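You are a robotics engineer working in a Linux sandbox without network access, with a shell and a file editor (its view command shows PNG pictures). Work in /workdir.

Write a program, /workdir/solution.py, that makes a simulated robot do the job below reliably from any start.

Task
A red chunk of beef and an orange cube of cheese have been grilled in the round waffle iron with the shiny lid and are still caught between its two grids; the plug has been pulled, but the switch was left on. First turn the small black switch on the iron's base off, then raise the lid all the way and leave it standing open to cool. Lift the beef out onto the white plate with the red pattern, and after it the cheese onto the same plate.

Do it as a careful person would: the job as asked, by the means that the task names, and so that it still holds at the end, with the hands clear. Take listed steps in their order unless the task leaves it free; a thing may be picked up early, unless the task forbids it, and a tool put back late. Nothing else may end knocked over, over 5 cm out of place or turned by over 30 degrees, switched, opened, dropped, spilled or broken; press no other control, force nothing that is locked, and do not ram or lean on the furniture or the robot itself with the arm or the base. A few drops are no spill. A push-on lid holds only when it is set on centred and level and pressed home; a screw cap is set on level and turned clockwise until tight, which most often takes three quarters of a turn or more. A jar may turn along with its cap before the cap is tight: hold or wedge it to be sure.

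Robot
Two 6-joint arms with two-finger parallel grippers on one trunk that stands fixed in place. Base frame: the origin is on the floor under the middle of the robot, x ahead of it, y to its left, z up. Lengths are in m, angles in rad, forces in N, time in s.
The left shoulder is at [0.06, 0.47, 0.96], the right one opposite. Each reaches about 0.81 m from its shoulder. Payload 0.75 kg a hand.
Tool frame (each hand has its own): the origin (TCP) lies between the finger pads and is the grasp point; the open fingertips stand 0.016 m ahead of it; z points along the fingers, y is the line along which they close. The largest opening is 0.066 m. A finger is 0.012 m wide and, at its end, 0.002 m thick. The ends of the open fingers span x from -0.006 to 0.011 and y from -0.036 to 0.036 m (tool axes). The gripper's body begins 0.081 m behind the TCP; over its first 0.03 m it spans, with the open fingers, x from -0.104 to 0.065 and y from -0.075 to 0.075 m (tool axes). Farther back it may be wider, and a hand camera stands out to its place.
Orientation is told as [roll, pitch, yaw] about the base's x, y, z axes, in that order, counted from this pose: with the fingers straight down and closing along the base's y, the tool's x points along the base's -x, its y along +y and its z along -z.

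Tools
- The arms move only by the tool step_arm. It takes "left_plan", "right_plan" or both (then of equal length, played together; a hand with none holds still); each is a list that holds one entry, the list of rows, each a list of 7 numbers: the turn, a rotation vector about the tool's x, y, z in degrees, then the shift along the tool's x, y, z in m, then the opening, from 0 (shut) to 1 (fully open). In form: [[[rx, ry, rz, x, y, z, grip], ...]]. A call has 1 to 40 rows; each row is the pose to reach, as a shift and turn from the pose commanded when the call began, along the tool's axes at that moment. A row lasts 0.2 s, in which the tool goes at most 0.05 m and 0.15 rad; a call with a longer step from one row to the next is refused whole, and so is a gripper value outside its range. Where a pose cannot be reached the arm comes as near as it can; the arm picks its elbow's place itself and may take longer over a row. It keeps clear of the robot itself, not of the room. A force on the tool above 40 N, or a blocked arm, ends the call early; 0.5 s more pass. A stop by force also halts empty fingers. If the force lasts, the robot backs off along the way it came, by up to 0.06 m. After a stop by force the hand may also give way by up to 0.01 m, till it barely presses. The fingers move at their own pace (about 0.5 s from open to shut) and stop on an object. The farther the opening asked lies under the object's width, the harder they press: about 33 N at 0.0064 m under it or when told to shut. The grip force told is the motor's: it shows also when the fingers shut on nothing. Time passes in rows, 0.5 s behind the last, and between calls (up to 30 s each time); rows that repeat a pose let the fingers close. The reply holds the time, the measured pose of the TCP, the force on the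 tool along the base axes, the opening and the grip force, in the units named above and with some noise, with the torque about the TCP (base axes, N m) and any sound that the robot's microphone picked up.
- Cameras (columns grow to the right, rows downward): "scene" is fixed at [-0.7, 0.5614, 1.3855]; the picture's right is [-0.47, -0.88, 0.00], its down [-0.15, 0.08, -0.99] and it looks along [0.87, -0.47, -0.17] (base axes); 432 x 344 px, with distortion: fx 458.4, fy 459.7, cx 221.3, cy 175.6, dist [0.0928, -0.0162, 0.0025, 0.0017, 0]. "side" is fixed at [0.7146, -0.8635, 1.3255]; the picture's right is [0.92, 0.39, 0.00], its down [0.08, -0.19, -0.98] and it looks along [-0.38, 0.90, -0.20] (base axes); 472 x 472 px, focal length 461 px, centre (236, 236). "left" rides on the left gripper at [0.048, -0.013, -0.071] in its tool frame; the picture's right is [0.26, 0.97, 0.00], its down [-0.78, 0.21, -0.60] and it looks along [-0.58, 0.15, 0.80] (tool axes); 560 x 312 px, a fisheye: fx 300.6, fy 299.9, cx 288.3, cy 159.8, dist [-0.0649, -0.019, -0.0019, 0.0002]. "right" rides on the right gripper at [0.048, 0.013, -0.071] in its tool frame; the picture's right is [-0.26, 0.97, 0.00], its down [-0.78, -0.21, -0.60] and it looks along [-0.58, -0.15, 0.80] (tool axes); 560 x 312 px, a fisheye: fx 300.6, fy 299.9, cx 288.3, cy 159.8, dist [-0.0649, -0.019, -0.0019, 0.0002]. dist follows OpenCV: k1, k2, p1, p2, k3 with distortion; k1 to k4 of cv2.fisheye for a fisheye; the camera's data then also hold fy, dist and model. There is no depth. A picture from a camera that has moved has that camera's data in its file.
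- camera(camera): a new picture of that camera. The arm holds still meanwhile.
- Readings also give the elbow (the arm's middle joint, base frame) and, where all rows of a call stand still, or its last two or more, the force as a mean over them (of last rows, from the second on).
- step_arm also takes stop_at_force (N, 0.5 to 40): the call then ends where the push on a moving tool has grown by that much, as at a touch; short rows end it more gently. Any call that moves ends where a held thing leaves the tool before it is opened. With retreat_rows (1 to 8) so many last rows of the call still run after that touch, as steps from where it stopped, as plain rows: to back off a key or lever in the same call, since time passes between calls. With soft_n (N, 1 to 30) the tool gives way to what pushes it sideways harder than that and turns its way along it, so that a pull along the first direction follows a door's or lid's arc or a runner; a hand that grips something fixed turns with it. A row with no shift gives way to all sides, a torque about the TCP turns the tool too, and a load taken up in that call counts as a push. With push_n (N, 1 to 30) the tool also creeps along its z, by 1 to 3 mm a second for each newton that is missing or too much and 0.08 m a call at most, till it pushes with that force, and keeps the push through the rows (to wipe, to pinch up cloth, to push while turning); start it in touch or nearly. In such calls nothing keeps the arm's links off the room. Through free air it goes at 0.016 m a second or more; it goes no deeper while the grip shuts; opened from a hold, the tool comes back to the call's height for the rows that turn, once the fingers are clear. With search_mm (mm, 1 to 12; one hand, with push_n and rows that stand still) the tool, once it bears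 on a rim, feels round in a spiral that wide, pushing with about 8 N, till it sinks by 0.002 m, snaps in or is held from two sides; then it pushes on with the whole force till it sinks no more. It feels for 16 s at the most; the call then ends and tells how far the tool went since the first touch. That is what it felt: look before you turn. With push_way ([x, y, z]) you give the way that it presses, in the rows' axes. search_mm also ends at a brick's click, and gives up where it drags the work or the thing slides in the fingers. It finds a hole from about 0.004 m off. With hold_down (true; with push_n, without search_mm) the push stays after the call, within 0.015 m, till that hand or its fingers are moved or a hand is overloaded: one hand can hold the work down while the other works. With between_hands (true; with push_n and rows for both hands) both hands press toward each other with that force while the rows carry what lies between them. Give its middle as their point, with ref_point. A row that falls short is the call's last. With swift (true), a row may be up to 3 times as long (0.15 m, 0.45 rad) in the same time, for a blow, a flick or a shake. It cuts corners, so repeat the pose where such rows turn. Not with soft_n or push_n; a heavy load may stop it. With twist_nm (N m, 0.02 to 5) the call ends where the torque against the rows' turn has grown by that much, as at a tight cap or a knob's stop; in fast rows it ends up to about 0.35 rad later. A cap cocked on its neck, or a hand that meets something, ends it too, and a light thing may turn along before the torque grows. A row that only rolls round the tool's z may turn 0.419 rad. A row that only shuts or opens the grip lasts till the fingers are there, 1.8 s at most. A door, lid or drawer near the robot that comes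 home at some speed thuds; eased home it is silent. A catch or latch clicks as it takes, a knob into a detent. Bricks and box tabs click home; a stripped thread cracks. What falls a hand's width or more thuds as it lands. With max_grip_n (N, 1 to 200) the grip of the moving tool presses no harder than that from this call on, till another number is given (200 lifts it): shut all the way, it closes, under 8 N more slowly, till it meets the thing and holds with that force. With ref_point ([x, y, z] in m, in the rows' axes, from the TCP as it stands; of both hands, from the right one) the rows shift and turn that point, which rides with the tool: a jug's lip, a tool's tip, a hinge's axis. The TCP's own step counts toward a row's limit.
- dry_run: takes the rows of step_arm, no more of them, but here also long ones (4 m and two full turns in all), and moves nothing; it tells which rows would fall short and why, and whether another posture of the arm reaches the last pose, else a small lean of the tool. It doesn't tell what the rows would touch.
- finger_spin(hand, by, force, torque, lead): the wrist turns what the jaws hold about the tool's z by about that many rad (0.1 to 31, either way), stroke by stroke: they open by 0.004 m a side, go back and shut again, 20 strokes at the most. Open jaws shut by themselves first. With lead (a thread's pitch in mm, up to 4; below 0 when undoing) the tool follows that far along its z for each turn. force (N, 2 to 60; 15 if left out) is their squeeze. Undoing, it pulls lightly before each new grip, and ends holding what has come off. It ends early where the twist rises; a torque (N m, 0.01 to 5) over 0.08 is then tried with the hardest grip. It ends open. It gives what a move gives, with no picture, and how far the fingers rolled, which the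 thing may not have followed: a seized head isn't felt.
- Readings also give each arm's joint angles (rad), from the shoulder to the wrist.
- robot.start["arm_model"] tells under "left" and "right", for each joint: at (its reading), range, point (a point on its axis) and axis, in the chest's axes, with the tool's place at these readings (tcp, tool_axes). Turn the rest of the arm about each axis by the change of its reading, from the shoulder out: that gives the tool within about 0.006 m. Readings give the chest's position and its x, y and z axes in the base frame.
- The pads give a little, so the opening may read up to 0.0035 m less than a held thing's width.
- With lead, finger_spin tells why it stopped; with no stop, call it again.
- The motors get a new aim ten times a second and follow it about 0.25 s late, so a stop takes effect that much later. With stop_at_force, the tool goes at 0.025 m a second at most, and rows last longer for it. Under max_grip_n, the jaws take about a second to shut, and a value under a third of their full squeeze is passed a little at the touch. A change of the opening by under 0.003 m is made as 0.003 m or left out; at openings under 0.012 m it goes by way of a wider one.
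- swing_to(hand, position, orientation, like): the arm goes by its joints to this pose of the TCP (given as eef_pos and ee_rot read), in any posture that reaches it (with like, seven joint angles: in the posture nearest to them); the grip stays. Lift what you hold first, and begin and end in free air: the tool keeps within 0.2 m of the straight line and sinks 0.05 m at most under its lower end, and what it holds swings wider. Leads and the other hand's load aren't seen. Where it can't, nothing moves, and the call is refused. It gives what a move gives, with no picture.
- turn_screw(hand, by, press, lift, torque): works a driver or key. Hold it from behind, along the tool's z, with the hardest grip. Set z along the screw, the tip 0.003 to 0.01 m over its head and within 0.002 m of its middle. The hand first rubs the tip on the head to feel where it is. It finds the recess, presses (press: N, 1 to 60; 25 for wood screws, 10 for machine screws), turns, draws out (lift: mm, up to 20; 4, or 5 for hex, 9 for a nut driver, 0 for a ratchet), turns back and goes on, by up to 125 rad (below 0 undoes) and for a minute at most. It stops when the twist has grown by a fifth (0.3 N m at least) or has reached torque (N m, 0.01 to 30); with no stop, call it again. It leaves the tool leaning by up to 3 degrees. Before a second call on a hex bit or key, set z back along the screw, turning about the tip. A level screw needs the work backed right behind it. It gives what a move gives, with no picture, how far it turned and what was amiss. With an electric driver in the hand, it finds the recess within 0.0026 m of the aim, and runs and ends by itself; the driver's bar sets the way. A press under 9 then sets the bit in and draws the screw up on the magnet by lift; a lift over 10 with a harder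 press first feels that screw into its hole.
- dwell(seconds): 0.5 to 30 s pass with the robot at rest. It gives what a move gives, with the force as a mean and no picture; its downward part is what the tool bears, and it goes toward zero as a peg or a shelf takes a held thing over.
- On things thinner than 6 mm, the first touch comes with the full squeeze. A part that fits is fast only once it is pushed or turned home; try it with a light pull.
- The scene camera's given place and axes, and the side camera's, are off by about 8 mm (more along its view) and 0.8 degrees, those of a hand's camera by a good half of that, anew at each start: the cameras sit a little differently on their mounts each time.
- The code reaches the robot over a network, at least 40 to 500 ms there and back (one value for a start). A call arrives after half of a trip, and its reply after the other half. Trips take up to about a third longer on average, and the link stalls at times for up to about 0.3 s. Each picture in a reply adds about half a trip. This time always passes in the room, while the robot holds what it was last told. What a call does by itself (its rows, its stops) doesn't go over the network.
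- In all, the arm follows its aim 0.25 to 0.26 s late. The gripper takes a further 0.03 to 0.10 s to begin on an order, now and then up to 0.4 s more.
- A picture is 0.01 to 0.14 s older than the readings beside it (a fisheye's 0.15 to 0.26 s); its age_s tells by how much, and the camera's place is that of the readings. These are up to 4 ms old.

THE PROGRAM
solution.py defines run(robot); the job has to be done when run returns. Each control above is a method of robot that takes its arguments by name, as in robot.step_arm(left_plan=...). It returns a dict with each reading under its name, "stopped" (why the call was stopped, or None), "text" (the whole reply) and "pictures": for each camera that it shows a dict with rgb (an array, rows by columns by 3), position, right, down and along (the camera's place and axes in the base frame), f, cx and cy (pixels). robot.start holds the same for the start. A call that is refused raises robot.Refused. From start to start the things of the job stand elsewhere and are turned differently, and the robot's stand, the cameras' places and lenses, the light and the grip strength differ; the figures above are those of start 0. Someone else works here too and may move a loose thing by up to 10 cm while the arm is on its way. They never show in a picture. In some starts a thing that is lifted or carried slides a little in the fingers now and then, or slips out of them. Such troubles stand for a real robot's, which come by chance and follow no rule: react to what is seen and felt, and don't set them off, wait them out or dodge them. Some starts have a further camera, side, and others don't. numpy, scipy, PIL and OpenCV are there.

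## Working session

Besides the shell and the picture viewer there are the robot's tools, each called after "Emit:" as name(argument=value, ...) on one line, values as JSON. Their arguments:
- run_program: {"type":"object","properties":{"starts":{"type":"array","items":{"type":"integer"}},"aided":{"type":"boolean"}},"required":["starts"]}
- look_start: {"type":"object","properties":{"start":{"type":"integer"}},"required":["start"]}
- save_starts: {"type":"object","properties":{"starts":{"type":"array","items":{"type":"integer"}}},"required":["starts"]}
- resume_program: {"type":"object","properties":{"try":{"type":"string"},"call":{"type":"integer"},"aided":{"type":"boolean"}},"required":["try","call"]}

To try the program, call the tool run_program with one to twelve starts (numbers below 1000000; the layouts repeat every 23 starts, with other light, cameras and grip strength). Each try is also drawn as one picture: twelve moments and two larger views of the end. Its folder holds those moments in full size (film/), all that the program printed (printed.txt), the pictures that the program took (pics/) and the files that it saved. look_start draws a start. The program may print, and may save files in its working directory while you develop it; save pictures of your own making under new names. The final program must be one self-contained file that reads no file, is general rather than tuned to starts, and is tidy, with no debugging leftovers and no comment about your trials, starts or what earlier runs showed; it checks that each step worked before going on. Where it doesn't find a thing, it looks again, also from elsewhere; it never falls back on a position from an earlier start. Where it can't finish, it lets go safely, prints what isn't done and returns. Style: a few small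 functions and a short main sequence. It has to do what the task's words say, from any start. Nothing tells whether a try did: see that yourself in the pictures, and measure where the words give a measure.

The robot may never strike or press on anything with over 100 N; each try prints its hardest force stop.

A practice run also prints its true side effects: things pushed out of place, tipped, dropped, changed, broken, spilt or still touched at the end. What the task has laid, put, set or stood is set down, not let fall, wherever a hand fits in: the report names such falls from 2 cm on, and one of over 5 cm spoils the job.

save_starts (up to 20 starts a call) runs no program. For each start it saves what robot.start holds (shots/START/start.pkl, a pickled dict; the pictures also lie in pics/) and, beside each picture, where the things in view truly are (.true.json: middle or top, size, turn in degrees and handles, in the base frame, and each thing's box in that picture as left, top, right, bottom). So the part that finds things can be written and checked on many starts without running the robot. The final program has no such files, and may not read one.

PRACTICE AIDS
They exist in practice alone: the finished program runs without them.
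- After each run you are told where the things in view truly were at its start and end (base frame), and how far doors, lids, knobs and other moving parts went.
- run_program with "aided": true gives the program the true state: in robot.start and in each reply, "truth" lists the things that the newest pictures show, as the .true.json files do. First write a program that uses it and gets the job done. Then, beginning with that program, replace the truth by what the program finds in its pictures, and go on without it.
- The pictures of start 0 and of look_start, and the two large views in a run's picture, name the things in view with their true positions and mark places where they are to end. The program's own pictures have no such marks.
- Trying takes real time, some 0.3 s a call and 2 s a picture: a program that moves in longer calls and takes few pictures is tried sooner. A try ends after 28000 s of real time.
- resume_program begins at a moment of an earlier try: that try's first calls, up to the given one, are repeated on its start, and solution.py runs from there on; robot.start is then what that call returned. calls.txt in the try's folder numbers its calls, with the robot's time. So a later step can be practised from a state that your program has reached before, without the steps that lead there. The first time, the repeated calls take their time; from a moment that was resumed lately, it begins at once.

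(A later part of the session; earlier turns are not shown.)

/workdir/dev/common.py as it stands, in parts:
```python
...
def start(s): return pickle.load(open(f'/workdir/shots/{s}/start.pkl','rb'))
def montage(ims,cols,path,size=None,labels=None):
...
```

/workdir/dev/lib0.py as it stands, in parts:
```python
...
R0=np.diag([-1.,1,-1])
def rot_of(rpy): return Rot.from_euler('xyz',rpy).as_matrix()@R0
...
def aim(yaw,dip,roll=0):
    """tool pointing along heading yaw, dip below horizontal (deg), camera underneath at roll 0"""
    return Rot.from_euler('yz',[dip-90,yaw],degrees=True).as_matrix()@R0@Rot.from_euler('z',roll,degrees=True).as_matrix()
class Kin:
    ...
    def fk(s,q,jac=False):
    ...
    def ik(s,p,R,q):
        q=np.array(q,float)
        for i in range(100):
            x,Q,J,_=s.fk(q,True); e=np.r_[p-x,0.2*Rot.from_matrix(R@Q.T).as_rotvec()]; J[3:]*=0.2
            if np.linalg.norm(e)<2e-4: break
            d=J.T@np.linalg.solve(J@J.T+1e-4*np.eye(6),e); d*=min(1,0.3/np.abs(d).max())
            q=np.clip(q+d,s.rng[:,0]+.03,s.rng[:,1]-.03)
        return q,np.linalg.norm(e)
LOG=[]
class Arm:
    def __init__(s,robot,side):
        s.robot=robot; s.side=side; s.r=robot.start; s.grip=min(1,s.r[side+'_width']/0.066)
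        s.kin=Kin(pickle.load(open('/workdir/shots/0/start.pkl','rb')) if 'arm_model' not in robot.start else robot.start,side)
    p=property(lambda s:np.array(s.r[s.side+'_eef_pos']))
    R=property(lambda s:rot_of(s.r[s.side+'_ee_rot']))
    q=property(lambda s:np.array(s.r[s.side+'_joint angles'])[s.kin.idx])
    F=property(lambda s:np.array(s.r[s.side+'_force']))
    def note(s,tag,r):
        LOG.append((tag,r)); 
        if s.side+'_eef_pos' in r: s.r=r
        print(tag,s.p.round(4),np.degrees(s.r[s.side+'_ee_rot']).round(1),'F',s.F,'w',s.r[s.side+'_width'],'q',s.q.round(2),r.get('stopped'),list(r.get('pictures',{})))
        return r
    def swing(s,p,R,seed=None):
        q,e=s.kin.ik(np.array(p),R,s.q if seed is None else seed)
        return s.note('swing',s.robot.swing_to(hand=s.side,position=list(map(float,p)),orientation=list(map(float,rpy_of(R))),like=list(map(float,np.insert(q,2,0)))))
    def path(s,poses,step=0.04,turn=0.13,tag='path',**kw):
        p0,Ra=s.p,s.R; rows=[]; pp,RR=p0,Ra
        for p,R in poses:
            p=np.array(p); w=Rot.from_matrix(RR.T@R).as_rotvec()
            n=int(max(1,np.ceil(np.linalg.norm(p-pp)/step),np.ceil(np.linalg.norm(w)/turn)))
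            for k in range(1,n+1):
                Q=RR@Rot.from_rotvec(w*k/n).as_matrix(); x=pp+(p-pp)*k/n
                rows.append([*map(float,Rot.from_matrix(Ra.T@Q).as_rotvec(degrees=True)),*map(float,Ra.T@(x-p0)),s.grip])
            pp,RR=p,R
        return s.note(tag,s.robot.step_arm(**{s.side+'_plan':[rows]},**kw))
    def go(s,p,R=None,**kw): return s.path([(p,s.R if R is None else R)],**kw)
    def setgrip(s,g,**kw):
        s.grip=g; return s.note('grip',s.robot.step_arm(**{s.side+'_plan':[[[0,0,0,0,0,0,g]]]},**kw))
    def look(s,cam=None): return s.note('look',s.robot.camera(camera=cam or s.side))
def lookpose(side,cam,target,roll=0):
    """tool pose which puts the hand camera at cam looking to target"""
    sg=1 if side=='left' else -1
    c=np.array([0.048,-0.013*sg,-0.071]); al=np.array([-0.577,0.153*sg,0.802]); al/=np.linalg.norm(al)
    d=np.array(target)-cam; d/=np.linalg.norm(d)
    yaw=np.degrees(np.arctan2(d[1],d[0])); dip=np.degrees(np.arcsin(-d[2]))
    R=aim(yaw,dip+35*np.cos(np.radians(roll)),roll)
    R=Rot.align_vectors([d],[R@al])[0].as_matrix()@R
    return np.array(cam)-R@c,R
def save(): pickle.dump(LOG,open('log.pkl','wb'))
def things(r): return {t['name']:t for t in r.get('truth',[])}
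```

View /workdir/dev/m1.png

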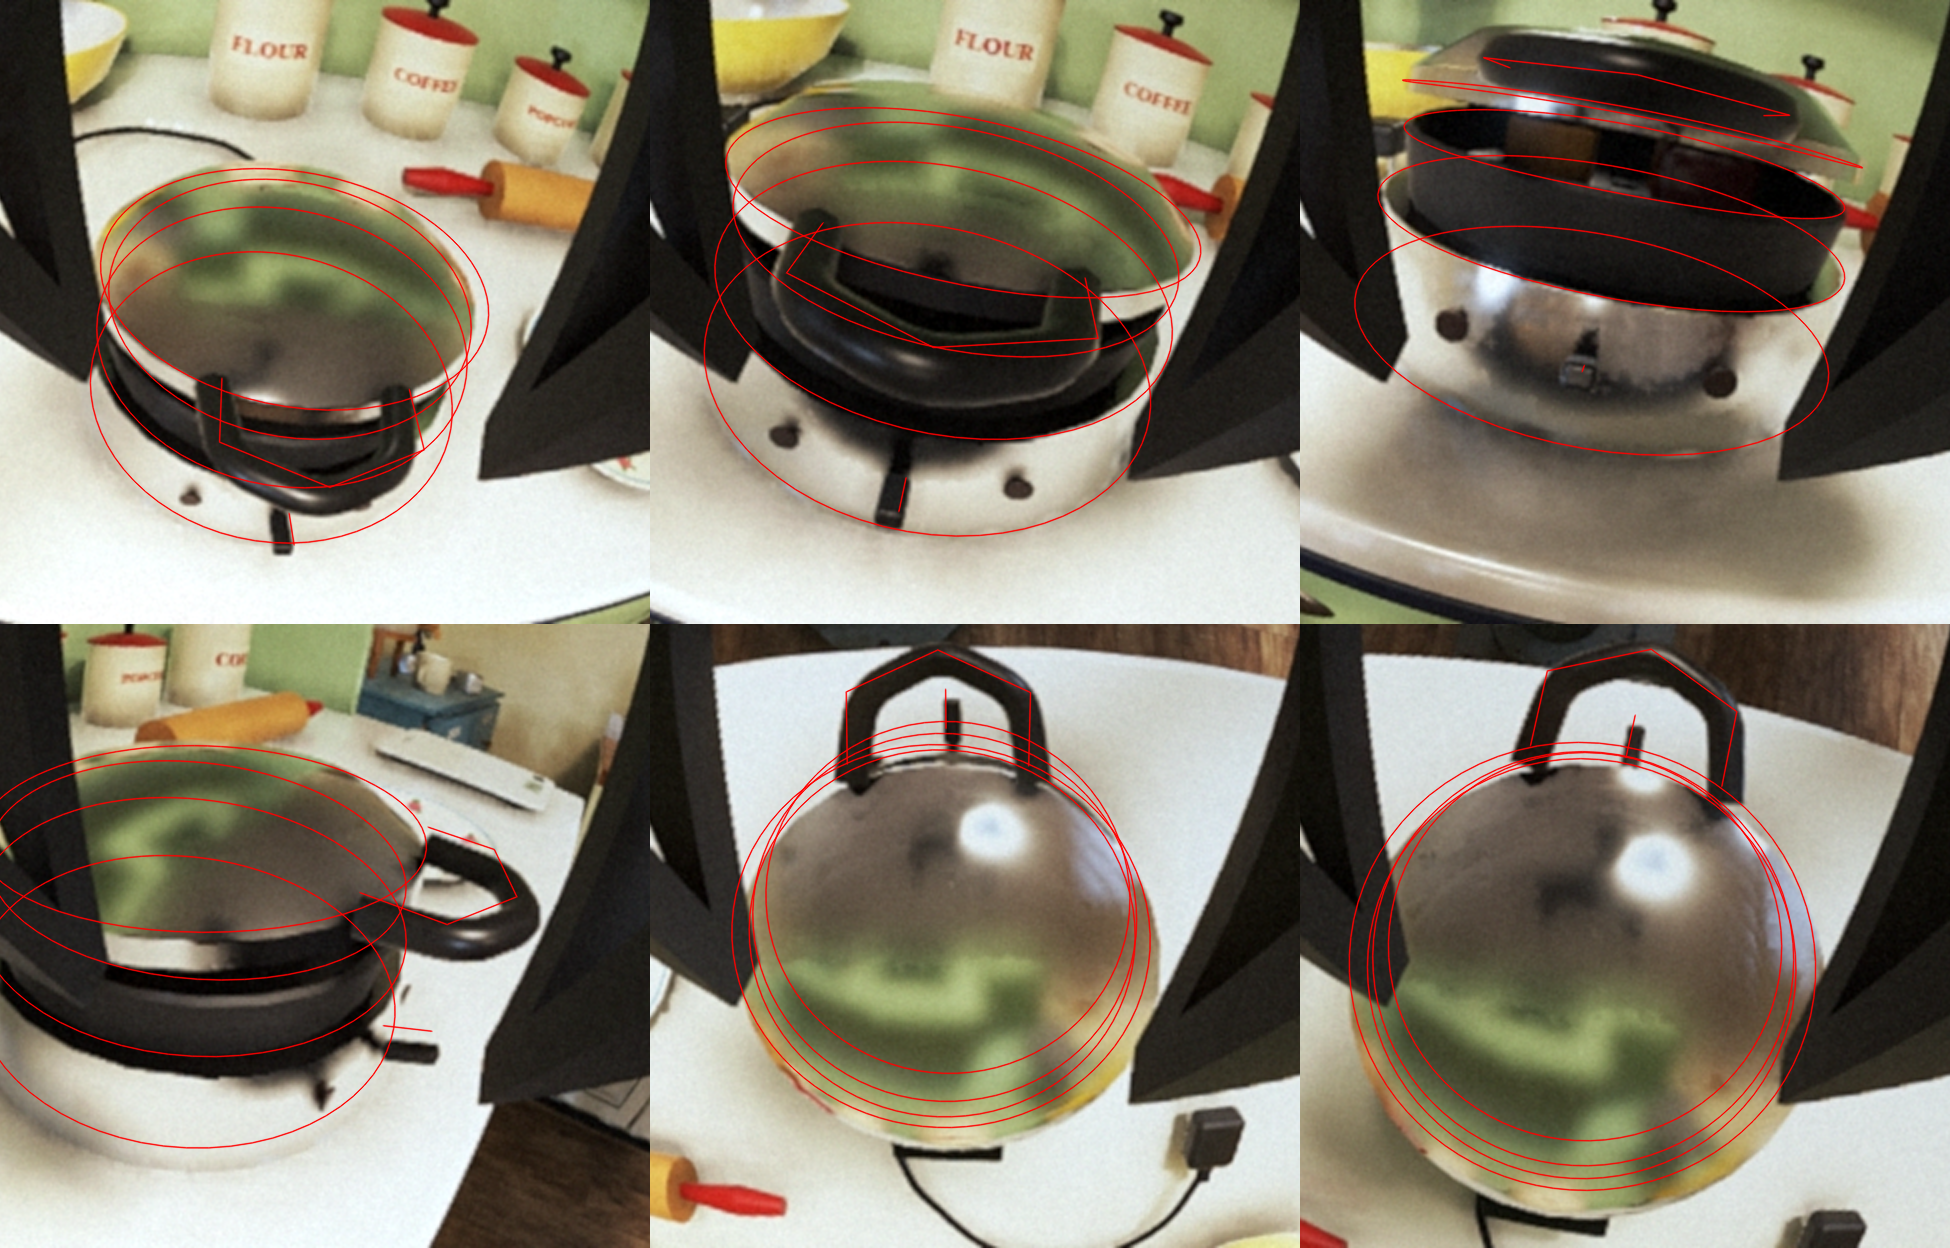

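```bash
cd /workdir/dev; cat > e2.py <<'E'
def run(robot):
    a=Arm(robot,'left'); out=[]
    try:
        p=np.array([.40,.18,1.08]); R=aim(0,50); a.swing(p,R)
        def mv(d,n=1,hold=0):
            nonlocal p
            rows=[[0,0,0,*map(float,R.T@np.array(d)*(k+1)/n),1] for k in range(n)]; rows+=[rows[-1]]*hold
            r=robot.step_arm(left_plan=[rows]); a.r=r; p=p+d
            qc,_=a.kin.ik(p,R,a.q)
            print(np.array(d),'err',((a.p-p)*1000).round(1),'dq',((a.q-qc)*1000).round(0),'qc',qc.round(3),'F',a.F, 'fk',((a.kin.fk(a.q)[0]-a.p)*1000).round(1),r['clock'])
        mv([0,0,0]);mv([0,0,0],hold=8)
        for ax in np.eye(3)[[2,0,1]]:
            mv(ax*.04,2)
            for k in range(7): mv(-ax*.005)
            mv(-ax*.005,hold=10)
            for k in range(7): mv(ax*.005)
            mv(-ax*.035,2)
    finally: save()
E
cat lib0.py e2.py > ../solution.py
```

```text
(no output)
```

Emit:
run_program(starts=[1], aided=true)

```text
start 1: the program ran to its end; ended at 52 s after 54 calls; force stops 0; side effects: waffle lid was not taken as far as it goes; picture: runs/004_start1/film.png
truly, at the start (base frame, m): waffle iron switch middle [0.436, 0.18, 0.93], turned to 50.0 degrees (shut 0.0, open 50.0); waffle iron lid middle [0.547, 0.18, 0.996], turned to 5.4 degrees (shut 0.0, open 100.0); cake plate middle [0.542, -0.079, 0.912], turned 156.0 degrees; kitchen scale tare button middle [0.464, -0.435, 0.919], slid to -0.0 (shut 0.0, open 0.002); kitchen scale middle [0.55, -0.38, 0.909], turned -90.0 degrees; waffle iron middle [0.552, 0.18, 0.936], turned -90.0 degrees
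truly, at the end (base frame, m): waffle iron switch middle [0.436, 0.18, 0.93], turned to 50.0 degrees (shut 0.0, open 50.0); waffle iron lid middle [0.547, 0.18, 0.996], turned to 5.4 degrees (shut 0.0, open 100.0); cake plate middle [0.542, -0.079, 0.912], turned 156.0 degrees; waffle iron middle [0.552, 0.18, 0.936], turned -90.0 degrees; kitchen scale tare button middle [0.464, -0.435, 0.919], slid to -0.0 (shut 0.0, open 0.002); waffle iron plug middle [0.68, 0.35, 0.921], turned 90.0 degrees; kitchen scale middle [0.55, -0.38, 0.909], turned -90.0 degrees; baking left drawer middle [0.598, 0.329, 0.772], slid to 0.0 (shut 0.0, open 0.345); waffle iron cord middle [0.759, 0.235, 0.911]
truly, parts that move: waffle iron switch turns from 0 (shut) to 50 (open) degrees: 50 at the start, 50 to 50 on the way, 50 at the end; waffle iron lid turns from 0 (shut) to 100 (open) degrees: 5.4 at the start, 5.4 to 5.4 on the way, 5.4 at the end; kitchen scale tare button slides from 0 (shut) to 2 (open) mm: -0 at the start, -0 to -0 on the way, -0 at the end; baking left drawer slides from 0 (shut) to 345 (open) mm: 0 at the start, 0 to 0 on the way, 0 at the end
2] fk [-0.   0.2 -0.6] 37.8
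[-0.    -0.005 -0.   ] err [-1.2  2.  -9. ] dq [-5.  8. 15.  9. -3. -5.] qc [ 0.888 -0.076  1.748 -0.604  1.069  1.075] F [-5.1  8.5 -7.1] fk [ 0.2 -0.1 -0.5] 38.6
[-0.    -0.005 -0.   ] err [-1.8  2.2 -6.4] dq [-3. -0. 15.  8. -4. -4.] qc [ 0.897 -0.063  1.734 -0.607  1.076  1.083] F [-6.6 11.  -6. ] fk [ 0.  -0.2  0.2] 39.4
[-0.    -0.005 -0.   ] err [-1.   2.3 -7.2] dq [-5.  3. 16.  8. -5. -3.] qc [ 0.906 -0.05   1.719 -0.61   1.082  1.09 ] F [-6.3 11.7 -6. ] fk [ 0.1 -0.  -0.5] 40.1
[-0.    -0.005 -0.   ] err [-1.5  1.7 -6.5] dq [-2.  2. 13.  8. -3. -3.] qc [ 0.915 -0.037  1.704 -0.612  1.089  1.097] F [-7.2 10.5 -7. ] fk [-0.1 -0.5  0.2] 40.9
[-0.    -0.005 -0.   ] err [-1.9  2.6 -7.3] dq [-4.  0. 20.  7. -5. -3.] qc [ 0.924 -0.024  1.689 -0.614  1.096  1.104] F [-7.2 11.5 -7.3] fk [ 0.1  0.2 -0.7] 41.6
[-0.    -0.005 -0.   ] err [-1.   2.5 -6.9] dq [-3.  2. 15.  7. -4. -3.] qc [ 0.932 -0.011  1.674 -0.616  1.102  1.11 ] F [-7.3 13.  -6.5] fk [-0.3 -0.7 -0.2] 42.4
[-0.    -0.005 -0.   ] err [-1.   1.8 -6.2] dq [-3.  1. 12.  7. -2. -4.] qc [ 0.94   0.002  1.658 -0.618  1.109  1.116] F [-5.7 11.  -5.1] fk [-0.   0.1  0.7] 45.2
[0.    0.005 0.   ] err [-0.4 -1.5 -7.6] dq [ 2. 16.  0.  5.  2.  2.] qc [ 0.932 -0.011  1.674 -0.616  1.103  1.11 ] F [ 2.5 -7.4  5.6] fk [ 0.1 -0.5 -0.1] 46.0
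[0.    0.005 0.   ] err [  0.3  -3.  -12.6] dq [ 3. 27. -0.  3.  5.  3.] qc [ 0.924 -0.024  1.689 -0.614  1.096  1.104] F [  8.6 -13.5   4.5] fk [-0.2  0.1  0.4] 46.7
[0.    0.005 0.   ] err [  1.   -3.4 -14.6] dq [ 3. 34. -1.  1.  5.  3.] qc [ 0.915 -0.037  1.704 -0.612  1.089  1.097] F [  9.2 -13.6   4.7] fk [0.1 0.  0.2] 47.5
[0.    0.005 0.   ] err [  1.7  -3.9 -14.6] dq [ 2. 36. -2.  3.  4.  4.] qc [ 0.906 -0.05   1.719 -0.61   1.082  1.09 ] F [  8.9 -14.1   3.8] fk [-0.1  0.3 -0.3] 48.3
[0.    0.005 0.   ] err [  1.3  -3.5 -14.6] dq [ 2. 32.  2.  1.  3.  4.] qc [ 0.897 -0.062  1.733 -0.607  1.076  1.083] F [  8.1 -13.6   4.2] fk [-0.1  0.7  0.1] 49.0
[0.    0.005 0.   ] err [  1.   -3.8 -14. ] dq [ 4. 33. -1.  2.  4.  4.] qc [ 0.888 -0.075  1.748 -0.604  1.069  1.075] F [  8.5 -12.    4. ] fk [-0.3 -0.2 -0. ] 49.8
[0.    0.005 0.   ] err [  1.1  -3.5 -14.2] dq [ 3. 34. -1.  2.  4.  5.] qc [ 0.878 -0.088  1.762 -0.602  1.062  1.067] F [  8.5 -12.5   4.5] fk [ 0.2 -0.   0.1] 50.6
[-0.    -0.035 -0.   ] err [-1.7  3.1 -7.6] dq [-3. -0. 21.  7. -6. -1.] qc [ 0.94   0.002  1.658 -0.618  1.109  1.116] F [-7.7 11.5 -6.5] fk [-0.1 -0.4 -0.6] 51.5
```

```bash
cd /workdir; cat $(ls -d runs/* | tail -1)/printed.txt | cut -c1-200
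```

```text
swing [0.3999 0.1817 1.0786] [  0.1 -39.5   0.2] F [ 0.1 -1.3  6.1] w 0.0659 q [ 0.94  0.    1.66 -0.61  1.11  1.11] None []
[0 0 0] err [-0.1  1.2 -1.9] dq [-3.  1.  2.  7.  3. -2.] qc [ 0.94   0.002  1.658 -0.618  1.109  1.116] F [-0.3  0.4  4.4] fk [-0.2  0.2 -0.1] 2.6
[0 0 0] err [-0.3  0.9 -2.6] dq [-3.  3.  2.  7.  3. -2.] qc [ 0.94   0.002  1.658 -0.618  1.109  1.116] F [-0.7  1.2  3.2] fk [ 0.2  0.3 -0.3] 5.0
[0.   0.   0.04] err [ 0.   1.6 -9.8] dq [-3.  6. 22.  1. -6.  3.] qc [ 9.400e-01 -1.000e-03  1.528e+00 -5.860e-01  1.219e+00  1.034e+00] F [-5.8  9.7 -8.1] fk [-0.   0.4 -0.6] 6.0
[-0.    -0.    -0.005] err [ 0.1  0.7 -4.2] dq [-3.  6.  1.  4.  5. -4.] qc [ 9.400e-01 -1.000e-03  1.545e+00 -5.890e-01  1.205e+00  1.044e+00] F [-0.5  0.8  3.1] fk [0.5 0.3 0.5] 6.7
[-0.    -0.    -0.005] err [-0.3  0.  -4.2] dq [-1.  7.  2.  7.  5. -2.] qc [ 0.94  -0.002  1.562 -0.593  1.191  1.054] F [ 3.2 -3.6  6.6] fk [-0.1  0.2 -0.3] 7.5
[-0.    -0.    -0.005] err [-0.6 -0.2 -3.9] dq [-1.  7.  1.  7.  5. -1.] qc [ 0.94  -0.002  1.579 -0.597  1.177  1.064] F [ 4.  -3.9  6.5] fk [ 0.3  0.3 -0.3] 8.3
[-0.    -0.    -0.005] err [-0.6 -0.2 -2.9] dq [-1.  6. -2.  7.  5. -2.] qc [ 9.400e-01 -1.000e-03  1.595e+00 -6.000e-01  1.164e+00  1.074e+00] F [ 2.6 -3.5  6.8] fk [ 0.4 -0.  -0.1] 9.0
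[-0.    -0.    -0.005] err [-0.7 -0.2 -3.7] dq [-1.  6. -0.  8.  5. -2.] qc [ 9.400e-01 -1.000e-03  1.611e+00 -6.050e-01  1.150e+00  1.084e+00] F [ 2.4 -3.1  7.1] fk [0.3 0.3 0.2] 9.8
[-0.    -0.    -0.005] err [-0.6 -0.5 -2.7] dq [-1.  5. -2.  9.  5. -4.] qc [ 0.94   0.     1.627 -0.609  1.136  1.095] F [ 1.6 -2.4  5.9] fk [0.2 0.3 0.1] 10.6
[-0.    -0.    -0.005] err [-0.6 -0.3 -2.1] dq [-1.  4. -1.  7.  4. -4.] qc [ 9.400e-01  1.000e-03  1.642e+00 -6.130e-01  1.123e+00  1.105e+00] F [ 0.5 -1.3  7. ] fk [ 0.2  0.3 -0. ] 11.3
[-0.    -0.    -0.005] err [-0.6 -0.4 -2. ] dq [-1.  3. -2.  7.  5. -4.] qc [ 0.94   0.002  1.658 -0.618  1.109  1.116] F [-0.4 -1.9  6. ] fk [0.2 0.7 0.5] 14.1
[0.    0.    0.005] err [-0.9  0.7 -7.6] dq [-1.  6. 13.  2. -4.  2.] qc [ 9.400e-01  1.000e-03  1.643e+00 -6.130e-01  1.123e+00  1.105e+00] F [-7.6  9.7 -6.4] fk [ 0.3  0.3 -0.1] 14.9
[0.    0.    0.005] err [-1.   1.1 -9.1] dq [-1.  7. 17.  2. -3.  3.] qc [ 0.94  -0.     1.627 -0.609  1.136  1.095] F [-6.6  9.9 -6.8] fk [ 0.2  0.3 -0.3] 15.6
[0.    0.    0.005] err [-0.8  0.8 -9.2] dq [-1.  8. 16.  3. -5.  2.] qc [ 9.400e-01 -1.000e-03  1.612e+00 -6.050e-01  1.150e+00  1.084e+00] F [-7.2  8.7 -7.2] fk [ 0.2  0.1 -0.4] 16.4
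[0.    0.    0.005] err [-0.7  0.8 -9.1] dq [-1.  9. 15.  2. -2.  1.] qc [ 0.94  -0.002  1.596 -0.601  1.163  1.074] F [-6.7  8.7 -7.7] fk [ 0.2  0.3 -0.4] 17.2
[0.    0.    0.005] err [-0.5  0.4 -9. ] dq [-1.  9. 14.  4. -4.  2.] qc [ 0.94  -0.002  1.579 -0.597  1.177  1.064] F [-6.4  9.  -8.4] fk [ 0.2 -0.1 -0.1] 18.0
[0.    0.    0.005] err [-0.4  0.8 -8.7] dq [-1.  9. 13.  1. -1.  4.] qc [ 0.94  -0.002  1.563 -0.593  1.191  1.054] F [-5.5 10.4 -8.1] fk [ 0.3  0.1 -0.2] 18.8
[0.    0.    0.005] err [-0.3  0.8 -9.9] dq [-1.  9. 16.  1. -4.  3.] qc [ 0.94  -0.002  1.546 -0.589  1.205  1.044] F [-5.7  9.5 -7.5] fk [ 0.1 -0.1  0.2] 19.6
[-0.    -0.    -0.035] err [-0.6  0.  -2.7] dq [-1.  5.  0.  7.  5. -1.] qc [ 0.94   0.002  1.658 -0.618  1.109  1.116] F [ 1.4 -2.3  6.4] fk [ 0.1  0.4 -0.4] 20.5
[0.04 0.   0.  ] err [-3.5  1.9 -7.8] dq [ 4. -0. 20.  0.  2.  5.] qc [ 0.856  0.084  1.556 -0.583  1.078  1.025] F [-10.3   9.9  -5.2] fk [-0.2 -0.2  0.1] 21.5
[-0.005 -0.    -0.   ] err [ 0.6 -0.4 -7.4] dq [-2. 12.  4.  7. -1. -3.] qc [ 0.866  0.074  1.569 -0.588  1.081  1.036] F [-1.  3. -1.] fk [-0.2 -0.2 -0.2] 22.3
[-0.005 -0.    -0.   ] err [  2.1  -2.1 -10.4] dq [-3. 23. -2.  7. -2. -4.] qc [ 0.876  0.063  1.583 -0.592  1.084  1.048] F [ 7.6 -7.8  4.1] fk [ 0. -0. -0.] 23.1
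[-0.005 -0.    -0.   ] err [  2.9  -3.2 -15. ] dq [-3. 33. -3.  7. -2. -3.] qc [ 0.886  0.053  1.596 -0.597  1.088  1.059] F [ 11.1 -11.4   2.3] fk [0.2 0.2 0.3] 23.8
[-0.005 -0.    -0.   ] err [  2.5  -3.6 -17. ] dq [-2. 37. -2.  8. -3. -2.] qc [ 0.897  0.042  1.609 -0.601  1.092  1.07 ] F [ 11.  -12.2   2. ] fk [ 0.1 -0.4  0.4] 24.6
[-0.005 -0.    -0.   ] err [  3.4  -3.7 -16.7] dq [-3. 38. -4.  8. -3. -3.] qc [ 0.907  0.032  1.622 -0.605  1.096  1.082] F [ 12.5 -12.4   2.7] fk [-0.2 -0.1  0.3] 25.4
[-0.005 -0.    -0.   ] err [  2.7  -4.  -15.9] dq [-2. 37. -4.  8. -2. -2.] qc [ 0.918  0.022  1.634 -0.61   1.1    1.093] F [ 11. -12.   3.] fk [ 0.1 -0.   0.2] 26.1
[-0.005 -0.    -0.   ] err [  2.9  -3.7 -16.2] dq [-2. 37. -2.  8. -4. -3.] qc [ 0.929  0.012  1.646 -0.614  1.105  1.104] F [ 11.2 -13.1   2. ] fk [-0.3 -0.4  0. ] 26.9
[-0.005 -0.    -0.   ] err [  2.5  -3.1 -14.9] dq [-3. 35. -2.  7. -1. -4.] qc [ 0.94   0.002  1.658 -0.618  1.109  1.116] F [  9.8 -11.2   1.6] fk [ 0.2  0.1 -0.3] 29.7
[0.005 0.    0.   ] err [ -1.   -1.4 -14.7] dq [ 3. 25. 10.  3.  3.  4.] qc [ 0.929  0.012  1.646 -0.614  1.105  1.104] F [-1.  -2.2 -2.7] fk [ 0.1  0.1 -0.5] 30.5
[0.005 0.    0.   ] err [ -2.4   0.1 -12.3] dq [ 4. 15. 14.  3.  5.  3.] qc [ 0.918  0.022  1.634 -0.61   1.1    1.093] F [-6.4  5.5 -5.9] fk [ 0.1 -0.  -0.2] 31.3
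[0.005 0.    0.   ] err [-2.5  1.7 -8.2] dq [ 1.  5. 13.  3.  5.  0.] qc [ 0.908  0.032  1.622 -0.605  1.096  1.082] F [-9.   9.6 -5.3] fk [ 0.1 -0.1  0.3] 32.0
[0.005 0.    0.   ] err [-2.4  2.  -6.5] dq [ 2.  2. 14.  2.  4. -0.] qc [ 0.897  0.042  1.609 -0.601  1.092  1.07 ] F [-10.    9.2  -5.3] fk [-0.2 -0.4 -0.1] 32.8
[0.005 0.    0.   ] err [-3.   1.7 -6.6] dq [ 2.  2. 15.  4.  5.  2.] qc [ 0.886  0.052  1.596 -0.597  1.088  1.059] F [-9.9 10.5 -4.7] fk [ 0.1  0.3 -0.4] 33.6
[0.005 0.    0.   ] err [-2.9  1.8 -6.4] dq [ 2.  0. 16.  2.  4.  3.] qc [ 0.876  0.063  1.583 -0.592  1.085  1.048] F [-9.9 10.6 -4.9] fk [-0.1  0.4 -0.2] 34.4
[0.005 0.    0.   ] err [-2.9  2.  -6.8] dq [ 3.  1. 16.  2.  5.  2.] qc [ 0.866  0.074  1.569 -0.588  1.081  1.036] F [-10.2  11.6  -5.6] fk [-0.2 -0.4 -0.2] 35.1
[-0.035 -0.    -0.   ] err [  4.   -2.5 -15.5] dq [-8. 36. -2.  9. -6. -8.] qc [ 0.94   0.002  1.658 -0.618  1.109  1.116] F [ 11.2 -12.8   2.1] fk [ 0.3  0.1 -0.1] 36.1
[0.   0.04 0.  ] err [  1.6  -3.  -12.9] dq [ 3. 33. -3.  2.  5.  2.] qc [ 0.868 -0.101  1.776 -0.599  1.056  1.059] F [  8.3 -12.3   4.6] fk [-0.2 -0.3  0.2] 37.0
[-0.    -0.005 -0.   ] err [  0.2   0.7 -13.1] dq [-4. 20. 13.  7. -1. -4.] qc [ 0.878 -0.088  1.762 -0.602  1.062  1.067] F [ 0.2  2.6 -6.2] fk [-0.   0.2 -0.6] 37.8
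[-0.    -0.005 -0.   ] err [-1.2  2.  -9. ] dq [-5.  8. 15.  9. -3. -5.] qc [ 0.888 -0.076  1.748 -0.604  1.069  1.075] F [-5.1  8.5 -7.1] fk [ 0.2 -0.1 -0.5] 38.6
[-0.    -0.005 -0.   ] err [-1.8  2.2 -6.4] dq [-3. -0. 15.  8. -4. -4.] qc [ 0.897 -0.063  1.734 -0.607  1.076  1.083] F [-6.6 11.  -6. ] fk [ 0.  -0.2  0.2] 39.4
[-0.    -0.005 -0.   ] err [-1.   2.3 -7.2] dq [-5.  3. 16.  8. -5. -3.] qc [ 0.906 -0.05   1.719 -0.61   1.082  1.09 ] F [-6.3 11.7 -6. ] fk [ 0.1 -0.  -0.5] 40.1
[-0.    -0.005 -0.   ] err [-1.5  1.7 -6.5] dq [-2.  2. 13.  8. -3. -3.] qc [ 0.915 -0.037  1.704 -0.612  1.089  1.097] F [-7.2 10.5 -7. ] fk [-0.1 -0.5  0.2] 40.9
[-0.    -0.005 -0.   ] err [-1.9  2.6 -7.3] dq [-4.  0. 20.  7. -5. -3.] qc [ 0.924 -0.024  1.689 -0.614  1.096  1.104] F [-7.2 11.5 -7.3] fk [ 0.1  0.2 -0.7] 41.6
[-0.    -0.005 -0.   ] err [-1.   2.5 -6.9] dq [-3.  2. 15.  7. -4. -3.] qc [ 0.932 -0.011  1.674 -0.616  1.102  1.11 ] F [-7.3 13.  -6.5] fk [-0.3 -0.7 -0.2] 42.4
[-0.    -0.005 -0.   ] err [-1.   1.8 -6.2] dq [-3.  1. 12.  7. -2. -4.] qc [ 0.94   0.002  1.658 -0.618  1.109  1.116] F [-5.7 11.  -5.1] fk [-0.   0.1  0.7] 45.2
[0.    0.005 0.   ] err [-0.4 -1.5 -7.6] dq [ 2. 16.  0.  5.  2.  2.] qc [ 0.932 -0.011  1.674 -0.616  1.103  1.11 ] F [ 2.5 -7.4  5.6] fk [ 0.1 -0.5 -0.1] 46.0
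[0.    0.005 0.   ] err [  0.3  -3.  -12.6] dq [ 3. 27. -0.  3.  5.  3.] qc [ 0.924 -0.024  1.689 -0.614  1.096  1.104] F [  8.6 -13.5   4.5] fk [-0.2  0.1  0.4] 46.7
[0.    0.005 0.   ] err [  1.   -3.4 -14.6] dq [ 3. 34. -1.  1.  5.  3.] qc [ 0.915 -0.037  1.704 -0.612  1.089  1.097] F [  9.2 -13.6   4.7] fk [0.1 0.  0.2] 47.5
[0.    0.005 0.   ] err [  1.7  -3.9 -14.6] dq [ 2. 36. -2.  3.  4.  4.] qc [ 0.906 -0.05   1.719 -0.61   1.082  1.09 ] F [  8.9 -14.1   3.8] fk [-0.1  0.3 -0.3] 48.3
[0.    0.005 0.   ] err [  1.3  -3.5 -14.6] dq [ 2. 32.  2.  1.  3.  4.] qc [ 0.897 -0.062  1.733 -0.607  1.076  1.083] F [  8.1 -13.6   4.2] fk [-0.1  0.7  0.1] 49.0
[0.    0.005 0.   ] err [  1.   -3.8 -14. ] dq [ 4. 33. -1.  2.  4.  4.] qc [ 0.888 -0.075  1.748 -0.604  1.069  1.075] F [  8.5 -12.    4. ] fk [-0.3 -0.2 -0. ] 49.8
[0.    0.005 0.   ] err [  1.1  -3.5 -14.2] dq [ 3. 34. -1.  2.  4.  5.] qc [ 0.878 -0.088  1.762 -0.602  1.062  1.067] F [  8.5 -12.5   4.5] fk [ 0.2 -0.   0.1] 50.6
[-0.    -0.035 -0.   ] err [-1.7  3.1 -7.6] dq [-3. -0. 21.  7. -6. -1.] qc [ 0.94   0.002  1.658 -0.618  1.109  1.116] F [-7.7 11.5 -6.5] fk [-0.1 -0.4 -0.6] 51.5
```

```bash
cd /workdir/dev; python3 - <<'E'
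s=open('lib0.py').read()
i=s.index('class Arm:'); j=s.index('def lookpose')
new='''class Arm:
    def __init__(s,robot,side):
        s.robot=robot; s.side=side; s.r=robot.start; s.grip=min(1,s.r[side+'_width']/0.066)
        s.kin=Kin(pickle.load(open('/workdir/shots/0/start.pkl','rb')) if 'arm_model' not in robot.start else robot.start,side)
        sg=1
        s.lag=np.c_[[0,.017,.007,0,0,0],[.003,.017,.009,.003,.004,.0035]]   # bias, band
        s.cov=np.array([np.diag([.005**2,(.3*b)**2]) for b in s.lag[:,1]])
        s.q=s.read(); s.qc=s.q.copy(); s.way=np.zeros(6)
    p=property(lambda s:np.array(s.r[s.side+'_eef_pos']))
    R=property(lambda s:rot_of(s.r[s.side+'_ee_rot']))
    F=property(lambda s:np.array(s.r[s.side+'_force']))
    def read(s):
        q=np.array(s.r[s.side+'_joint angles'])[s.kin.idx]
        for i in range(2):
            x,Q,J,_=s.kin.fk(q,True); e=np.r_[(s.p-x)/2e-4,Rot.from_matrix(s.R@Q.T).as_rotvec()/7e-4]; J=J/np.repeat([2e-4,7e-4],3)[:,None]
            q=q+np.linalg.solve(J.T@J+np.eye(6)/.003**2,J.T@e)
        return q
    def note(s,tag,r,want=None):
        if s.side+'_eef_pos' in r: s.r=r
        s.q=s.read(); LOG.append((tag,dict(r,side=s.side,q=s.q,qc=s.qc,way=s.way)))
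        if tag!='look': print(tag,s.p.round(3),'' if want is None else 'err %s'%((s.p-want)*1000).round(1),'F',s.F.round(0),'w',s.r[s.side+'_width'],s.r[s.side+'_gripper_force'],'q',s.q.round(2),'dq',((s.q-s.qc)*1000).round(),r.get('stopped') or '',[l for l in r['text'].split('\\n') if 'sound' in l or 'hear' in l] or '')
        return r
    def joints(s,Q,tag='move',learn=True,**kw):
        """Q: list of joint vectors, one per row"""
        Q=np.array(Q); prev=s.q; way=s.way.copy(); cmd=[]
        for q in Q:
            way=np.clip(way+(q-prev)/.002,-1,1); prev=q
            cmd.append(q-s.lag[:,0]+s.lag[:,1]*way)
        p0,Ra=s.kin.fk(s.qc); rows=[]
        for q in cmd:
            x,R=s.kin.fk(q); rows.append([*map(float,Rot.from_matrix(Ra.T@R).as_rotvec(degrees=True)),*map(float,Ra.T@(x-p0)),s.grip])
        q0=s.q; r=s.robot.step_arm(**{s.side+'_plan':[rows]},**kw); s.qc=cmd[-1]; s.way=way
        s.note(tag,r,s.kin.fk(Q[-1])[0])
        if r['stopped']: s.qc=s.q-s.lag[:,0]; s.way=np.zeros(6)
        elif learn:
            for i in range(6):
                s.cov[i]+=np.diag([(.001+.01*np.abs(s.q-q0).max())**2,(.0003+.003*np.abs(s.q-q0).max())**2])
                if abs(way[i])==1:
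                    h=np.array([1,-way[i]]); K=s.cov[i]@h/(h@s.cov[i]@h+.0015**2)
                    s.lag[i]+=K*(s.q[i]-s.qc[i]-h@s.lag[i]); s.cov[i]-=np.outer(K,h@s.cov[i])
        return r
    def run(s,Q,**kw):
        for k in range(0,len(Q),40):
            r=s.joints(Q[k:k+40],**kw)
            if r['stopped']: break
        return r
    def swing(s,p,R,seed=None,**kw):
        q,e=s.kin.ik(np.array(p),R,s.q if seed is None else seed); assert e<1e-3,('unreachable',e,q)
        d=q-s.q; n=2
        while True:
            Q=[s.q+d*k/n for k in range(n+1)]; P=[s.kin.fk(x) for x in Q]
            if max(np.linalg.norm(a[0]-b[0]) for a,b in zip(P,P[1:]))<.03 and max(Rot.from_matrix(a[1].T@b[1]).magnitude() for a,b in zip(P,P[1:]))<.1 and np.abs(d).max()/n<.15: break
            n+=1
        return s.run(Q[1:],tag='swing',**kw)
    def path(s,poses,step=0.02,turn=0.08,**kw):
        pp,RR=s.kin.fk(s.q); q=s.q; Q=[]
        for p,R in poses:
            p=np.array(p); w=Rot.from_matrix(RR.T@R).as_rotvec()
            n=int(max(1,np.ceil(np.linalg.norm(p-pp)/step),np.ceil(np.linalg.norm(w)/turn)))
            for k in range(1,n+1):
                q,e=s.kin.ik(pp+(p-pp)*k/n,RR@Rot.from_rotvec(w*k/n).as_matrix(),q); Q.append(q)
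                if e>1e-3: print('short',e)
            pp,RR=p,R
        return s.run(Q,**kw)
    def go(s,p,R=None,**kw): return s.path([(p,s.R if R is None else R)],**kw)
    def setgrip(s,g,**kw):
        s.grip=g; return s.note('grip',s.robot.step_arm(**{s.side+'_plan':[[[0,0,0,0,0,0,g]]]},**kw))
    def look(s,cam=None): return s.note('look',s.robot.camera(camera=cam or s.side))
'''
open('lib0.py','w').write(s[:i]+new+s[j:])
E
cat > e3.py <<'E'
def run(robot):
    a=Arm(robot,'left'); b=Arm(robot,'right')
    try:
        a.swing([.40,.02,1.15],aim(-30,10,90))
        p,R=lookpose('right',np.array([.25,-.16,1.15]),[.36,.05,1.155]); b.swing(p,R); b.look()
        a.setgrip(0); b.look(); a.look()
        a.swing([.40,.02,1.15],aim(-30,10,0)); b.look()
        a.setgrip(1); b.look()
        b.swing([.3,-.47,1.158],R0)
        C=np.array([.55,.18,.9])
        a.setgrip(0)
        R=aim(-10,35,90); z=R[:,2]
        tip=C+[-.118,0,.05]
        a.swing(tip-z*.06+[0,0,.03],R); a.look()
        a.go(tip-z*.016,R); a.look()
        for dz in [.04,.035,.03,.025,.02]:
            r=a.go(C+[-.118,0,dz]-z*.016,R,learn=False); r=a.look(); print(things(r)['waffle iron switch']['now'])
        a.go(tip-z*.06+[0,0,.0],R); r=a.look(); print(things(r)['waffle iron switch']['now'])
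    finally: save()
E
cat lib0.py e3.py > ../solution.py
cat > last.sh <<'E'
#!/bin/bash
ls -d /workdir/runs/* | tail -${1:-1}
E
chmod +x last.sh
```

```text
(no output)
```

Emit:
run_program(starts=[1], aided=true)

```text
start 1: the program ran to its end; ended at 35 s after 28 calls; force stops 0; side effects: waffle lid was not taken as far as it goes; picture: runs/005_start1/film.png
truly, at the start (base frame, m): waffle iron switch middle [0.436, 0.18, 0.93], turned to 50.0 degrees (shut 0.0, open 50.0); waffle iron lid middle [0.547, 0.18, 0.996], turned to 5.4 degrees (shut 0.0, open 100.0); cake plate middle [0.542, -0.079, 0.912], turned 156.0 degrees; kitchen scale tare button middle [0.464, -0.435, 0.919], slid to -0.0 (shut 0.0, open 0.002); kitchen scale middle [0.55, -0.38, 0.909], turned -90.0 degrees; waffle iron middle [0.552, 0.18, 0.936], turned -90.0 degrees
truly, at the end (base frame, m): waffle iron switch middle [0.436, 0.18, 0.92], turned to -0.0 degrees (shut 0.0, open 50.0); waffle iron lid middle [0.547, 0.18, 0.996], turned to 5.4 degrees (shut 0.0, open 100.0); beef chunk middle [0.551, 0.148, 0.965], turned 90.0 degrees; cake plate middle [0.542, -0.079, 0.912], turned 156.0 degrees; cheese cube middle [0.55, 0.212, 0.964], turned 90.0 degrees; waffle iron middle [0.552, 0.18, 0.936], turned -90.0 degrees; kitchen scale tare button middle [0.464, -0.435, 0.919], slid to -0.0 (shut 0.0, open 0.002); baking left drawer middle [0.598, 0.329, 0.772], slid to 0.0 (shut 0.0, open 0.345); waffle iron plug middle [0.68, 0.35, 0.921], turned 90.0 degrees; kitchen scale middle [0.55, -0.38, 0.909], turned -90.0 degrees; waffle iron cord middle [0.759, 0.235, 0.911]
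truly, parts that move: waffle iron switch turns from 0 (shut) to 50 (open) degrees: 50 at the start, -0 to 50 on the way, -0 at the end; waffle iron lid turns from 0 (shut) to 100 (open) degrees: 5.4 at the start, 4.8 to 5.4 on the way, 5.4 at the end; kitchen scale tare button slides from 0 (shut) to 2 (open) mm: -0 at the start, -0 to -0 on the way, -0 at the end; baking left drawer slides from 0 (shut) to 345 (open) mm: 0 at the start, 0 to 0 on the way, 0 at the end
swing [0.401 0.019 1.152] err [ 0.6 -0.9  1.9] F [-0. -2.  5.] w 0.0659 0.1 q [ 1.12  0.13  1.65 -1.57  0.59  0.12] dq [ -3.   3. -12.  14.   7. -20.]  
swing [ 0.289 -0.085  1.151] err [-0.7 -1.5  1.9] F [ 1. -0.  7.] w 0.0659 0.0 q [ 0.92 -0.23  1.8   0.42  0.67 -0.53] dq [ -1.  -5.  -6. -21.  13.  13.]  
grip [0.399 0.018 1.151]  F [1. 1. 4.] w 0.0 26.1 q [ 1.13  0.13  1.65 -1.59  0.59  0.13] dq [ 1.  5. -9. -1.  8. -7.]  
swing [0.4   0.02  1.148] err [-0.3  0.2 -2.2] F [  6. -16.   1.] w 0.0 25.8 q [ 1.12  0.13  1.67 -1.59  0.59  1.72] dq [ 3. 36. -4. -7.  5. -2.]  
grip [0.399 0.021 1.147]  F [  6. -11.  -2.] w 0.0659 0.0 q [ 1.12  0.13  1.67 -1.59  0.59  1.72] dq [ 3. 33. -1.  1.  5. -5.]  
swing [ 0.299 -0.467  1.163] err [-0.6  2.7  4.8] F [ 2.  1. -6.] w 0.0659 0.1 q [ 0.   -0.36  1.59  0.01  1.89 -0.01] dq [ 6. 17.  8.  1. -5. -3.]  
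grip [0.399 0.022 1.148]  F [ 2. -6. -3.] w 0.0 25.9 q [ 1.12  0.12  1.67 -1.59  0.59  1.71] dq [  4.  32.  -1.   1.   7. -11.]  
swing [0.384 0.19  1.02 ] err [0.1 1.1 5.5] F [  8. -12.  -1.] w 0.0 26.2 q [ 1.   -0.1   2.12 -1.16  0.72  0.03] dq [ 3. 25. -8. -3.  3.  1.]  
move [0.42  0.182 0.96 ] err [ 0.7 -0.4  0.7] F [-9.  9.  2.] w 0.0 25.6 q [ 0.92  0.09  2.12 -1.4   0.6   0.27] dq [ 1. -7. 11.  2.  4. -9.]  
move [0.421 0.182 0.952] err [ 1.8 -0.4  2.3] F [ 1. -1.  9.] w 0.0 26.0 q [ 0.92  0.11  2.13 -1.46  0.6   0.35] dq [ -3.  -7. -10. -12.   6.   4.]  
48.4
move [0.421 0.182 0.948] err [ 1.5 -0.4  4.1] F [ 2. -1.  9.] w 0.0 25.8 q [ 0.92  0.12  2.14 -1.48  0.6   0.37] dq [ -4. -11. -11.  -9.   8.  -2.]  
39.6
move [0.42  0.181 0.943] err [ 1.1 -0.9  4.2] F [ 2. -1. 11.] w 0.0 26.0 q [ 0.92  0.13  2.15 -1.5   0.6   0.4 ] dq [ -3. -11. -11.  -8.   9.  -5.]  
24.9
move [0.42  0.181 0.938] err [ 1.2 -1.3  4.3] F [ 1. -2. 11.] w 0.0 26.2 q [ 0.92  0.14  2.15 -1.53  0.6   0.43] dq [ -0. -10. -11. -10.  10.  -4.]  
9.8
move [0.42  0.181 0.935] err [ 1.5 -1.   6. ] F [-1. -3. 11.] w 0.0 25.5 q [ 0.92  0.15  2.16 -1.56  0.6   0.46] dq [  2. -15. -10. -15.  10.  -4.]  
-0.0
move [0.383 0.188 0.983] err [-0.3 -0.  -1.6] F [  8. -11.  -3.] w 0.0 26.5 q [ 1.   -0.03  2.19 -1.29  0.68  0.19] dq [ -3.  28.  -2. -18.   1.   4.]  
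-0.0
```

```bash
cd /workdir/dev; head -12 $(./last.sh)/printed.txt | cut -c1-220; cat > show.py <<'E'
import sys
from common import *
d=sys.argv[1] if len(sys.argv)>1 and sys.argv[1]!='-' else sorted(glob.glob('/workdir/runs/*'))[-1]
L=[r for t,r in pickle.load(open(d+'/log.pkl','rb')) if t=='look']
ims=[(p['rgb'][::-1,::-1] if n in('left','right') else p['rgb']) for r in L for n,p in r['pictures'].items()]
idx=eval(sys.argv[2]) if len(sys.argv)>2 else range(len(ims))
montage([ims[i] for i in idx],3,'m1.png',labels=list(idx))
E
python3 show.py
```

```text
swing [0.401 0.019 1.152] err [ 0.6 -0.9  1.9] F [-0. -2.  5.] w 0.0659 0.1 q [ 1.12  0.13  1.65 -1.57  0.59  0.12] dq [ -3.   3. -12.  14.   7. -20.]  
swing [ 0.289 -0.085  1.151] err [-0.7 -1.5  1.9] F [ 1. -0.  7.] w 0.0659 0.0 q [ 0.92 -0.23  1.8   0.42  0.67 -0.53] dq [ -1.  -5.  -6. -21.  13.  13.]  
grip [0.399 0.018 1.151]  F [1. 1. 4.] w 0.0 26.1 q [ 1.13  0.13  1.65 -1.59  0.59  0.13] dq [ 1.  5. -9. -1.  8. -7.]  
swing [0.4   0.02  1.148] err [-0.3  0.2 -2.2] F [  6. -16.   1.] w 0.0 25.8 q [ 1.12  0.13  1.67 -1.59  0.59  1.72] dq [ 3. 36. -4. -7.  5. -2.]  
grip [0.399 0.021 1.147]  F [  6. -11.  -2.] w 0.0659 0.0 q [ 1.12  0.13  1.67 -1.59  0.59  1.72] dq [ 3. 33. -1.  1.  5. -5.]  
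swing [ 0.299 -0.467  1.163] err [-0.6  2.7  4.8] F [ 2.  1. -6.] w 0.0659 0.1 q [ 0.   -0.36  1.59  0.01  1.89 -0.01] dq [ 6. 17.  8.  1. -5. -3.]  
grip [0.399 0.022 1.148]  F [ 2. -6. -3.] w 0.0 25.9 q [ 1.12  0.12  1.67 -1.59  0.59  1.71] dq [  4.  32.  -1.   1.   7. -11.]  
swing [0.384 0.19  1.02 ] err [0.1 1.1 5.5] F [  8. -12.  -1.] w 0.0 26.2 q [ 1.   -0.1   2.12 -1.16  0.72  0.03] dq [ 3. 25. -8. -3.  3.  1.]  
move [0.42  0.182 0.96 ] err [ 0.7 -0.4  0.7] F [-9.  9.  2.] w 0.0 25.6 q [ 0.92  0.09  2.12 -1.4   0.6   0.27] dq [ 1. -7. 11.  2.  4. -9.]  
move [0.421 0.182 0.952] err [ 1.8 -0.4  2.3] F [ 1. -1.  9.] w 0.0 26.0 q [ 0.92  0.11  2.13 -1.46  0.6   0.35] dq [ -3.  -7. -10. -12.   6.   4.]  
48.4
move [0.421 0.182 0.948] err [ 1.5 -0.4  4.1] F [ 2. -1.  9.] w 0.0 25.8 q [ 0.92  0.12  2.14 -1.48  0.6   0.37] dq [ -4. -11. -11.  -9.   8.  -2.]  
```

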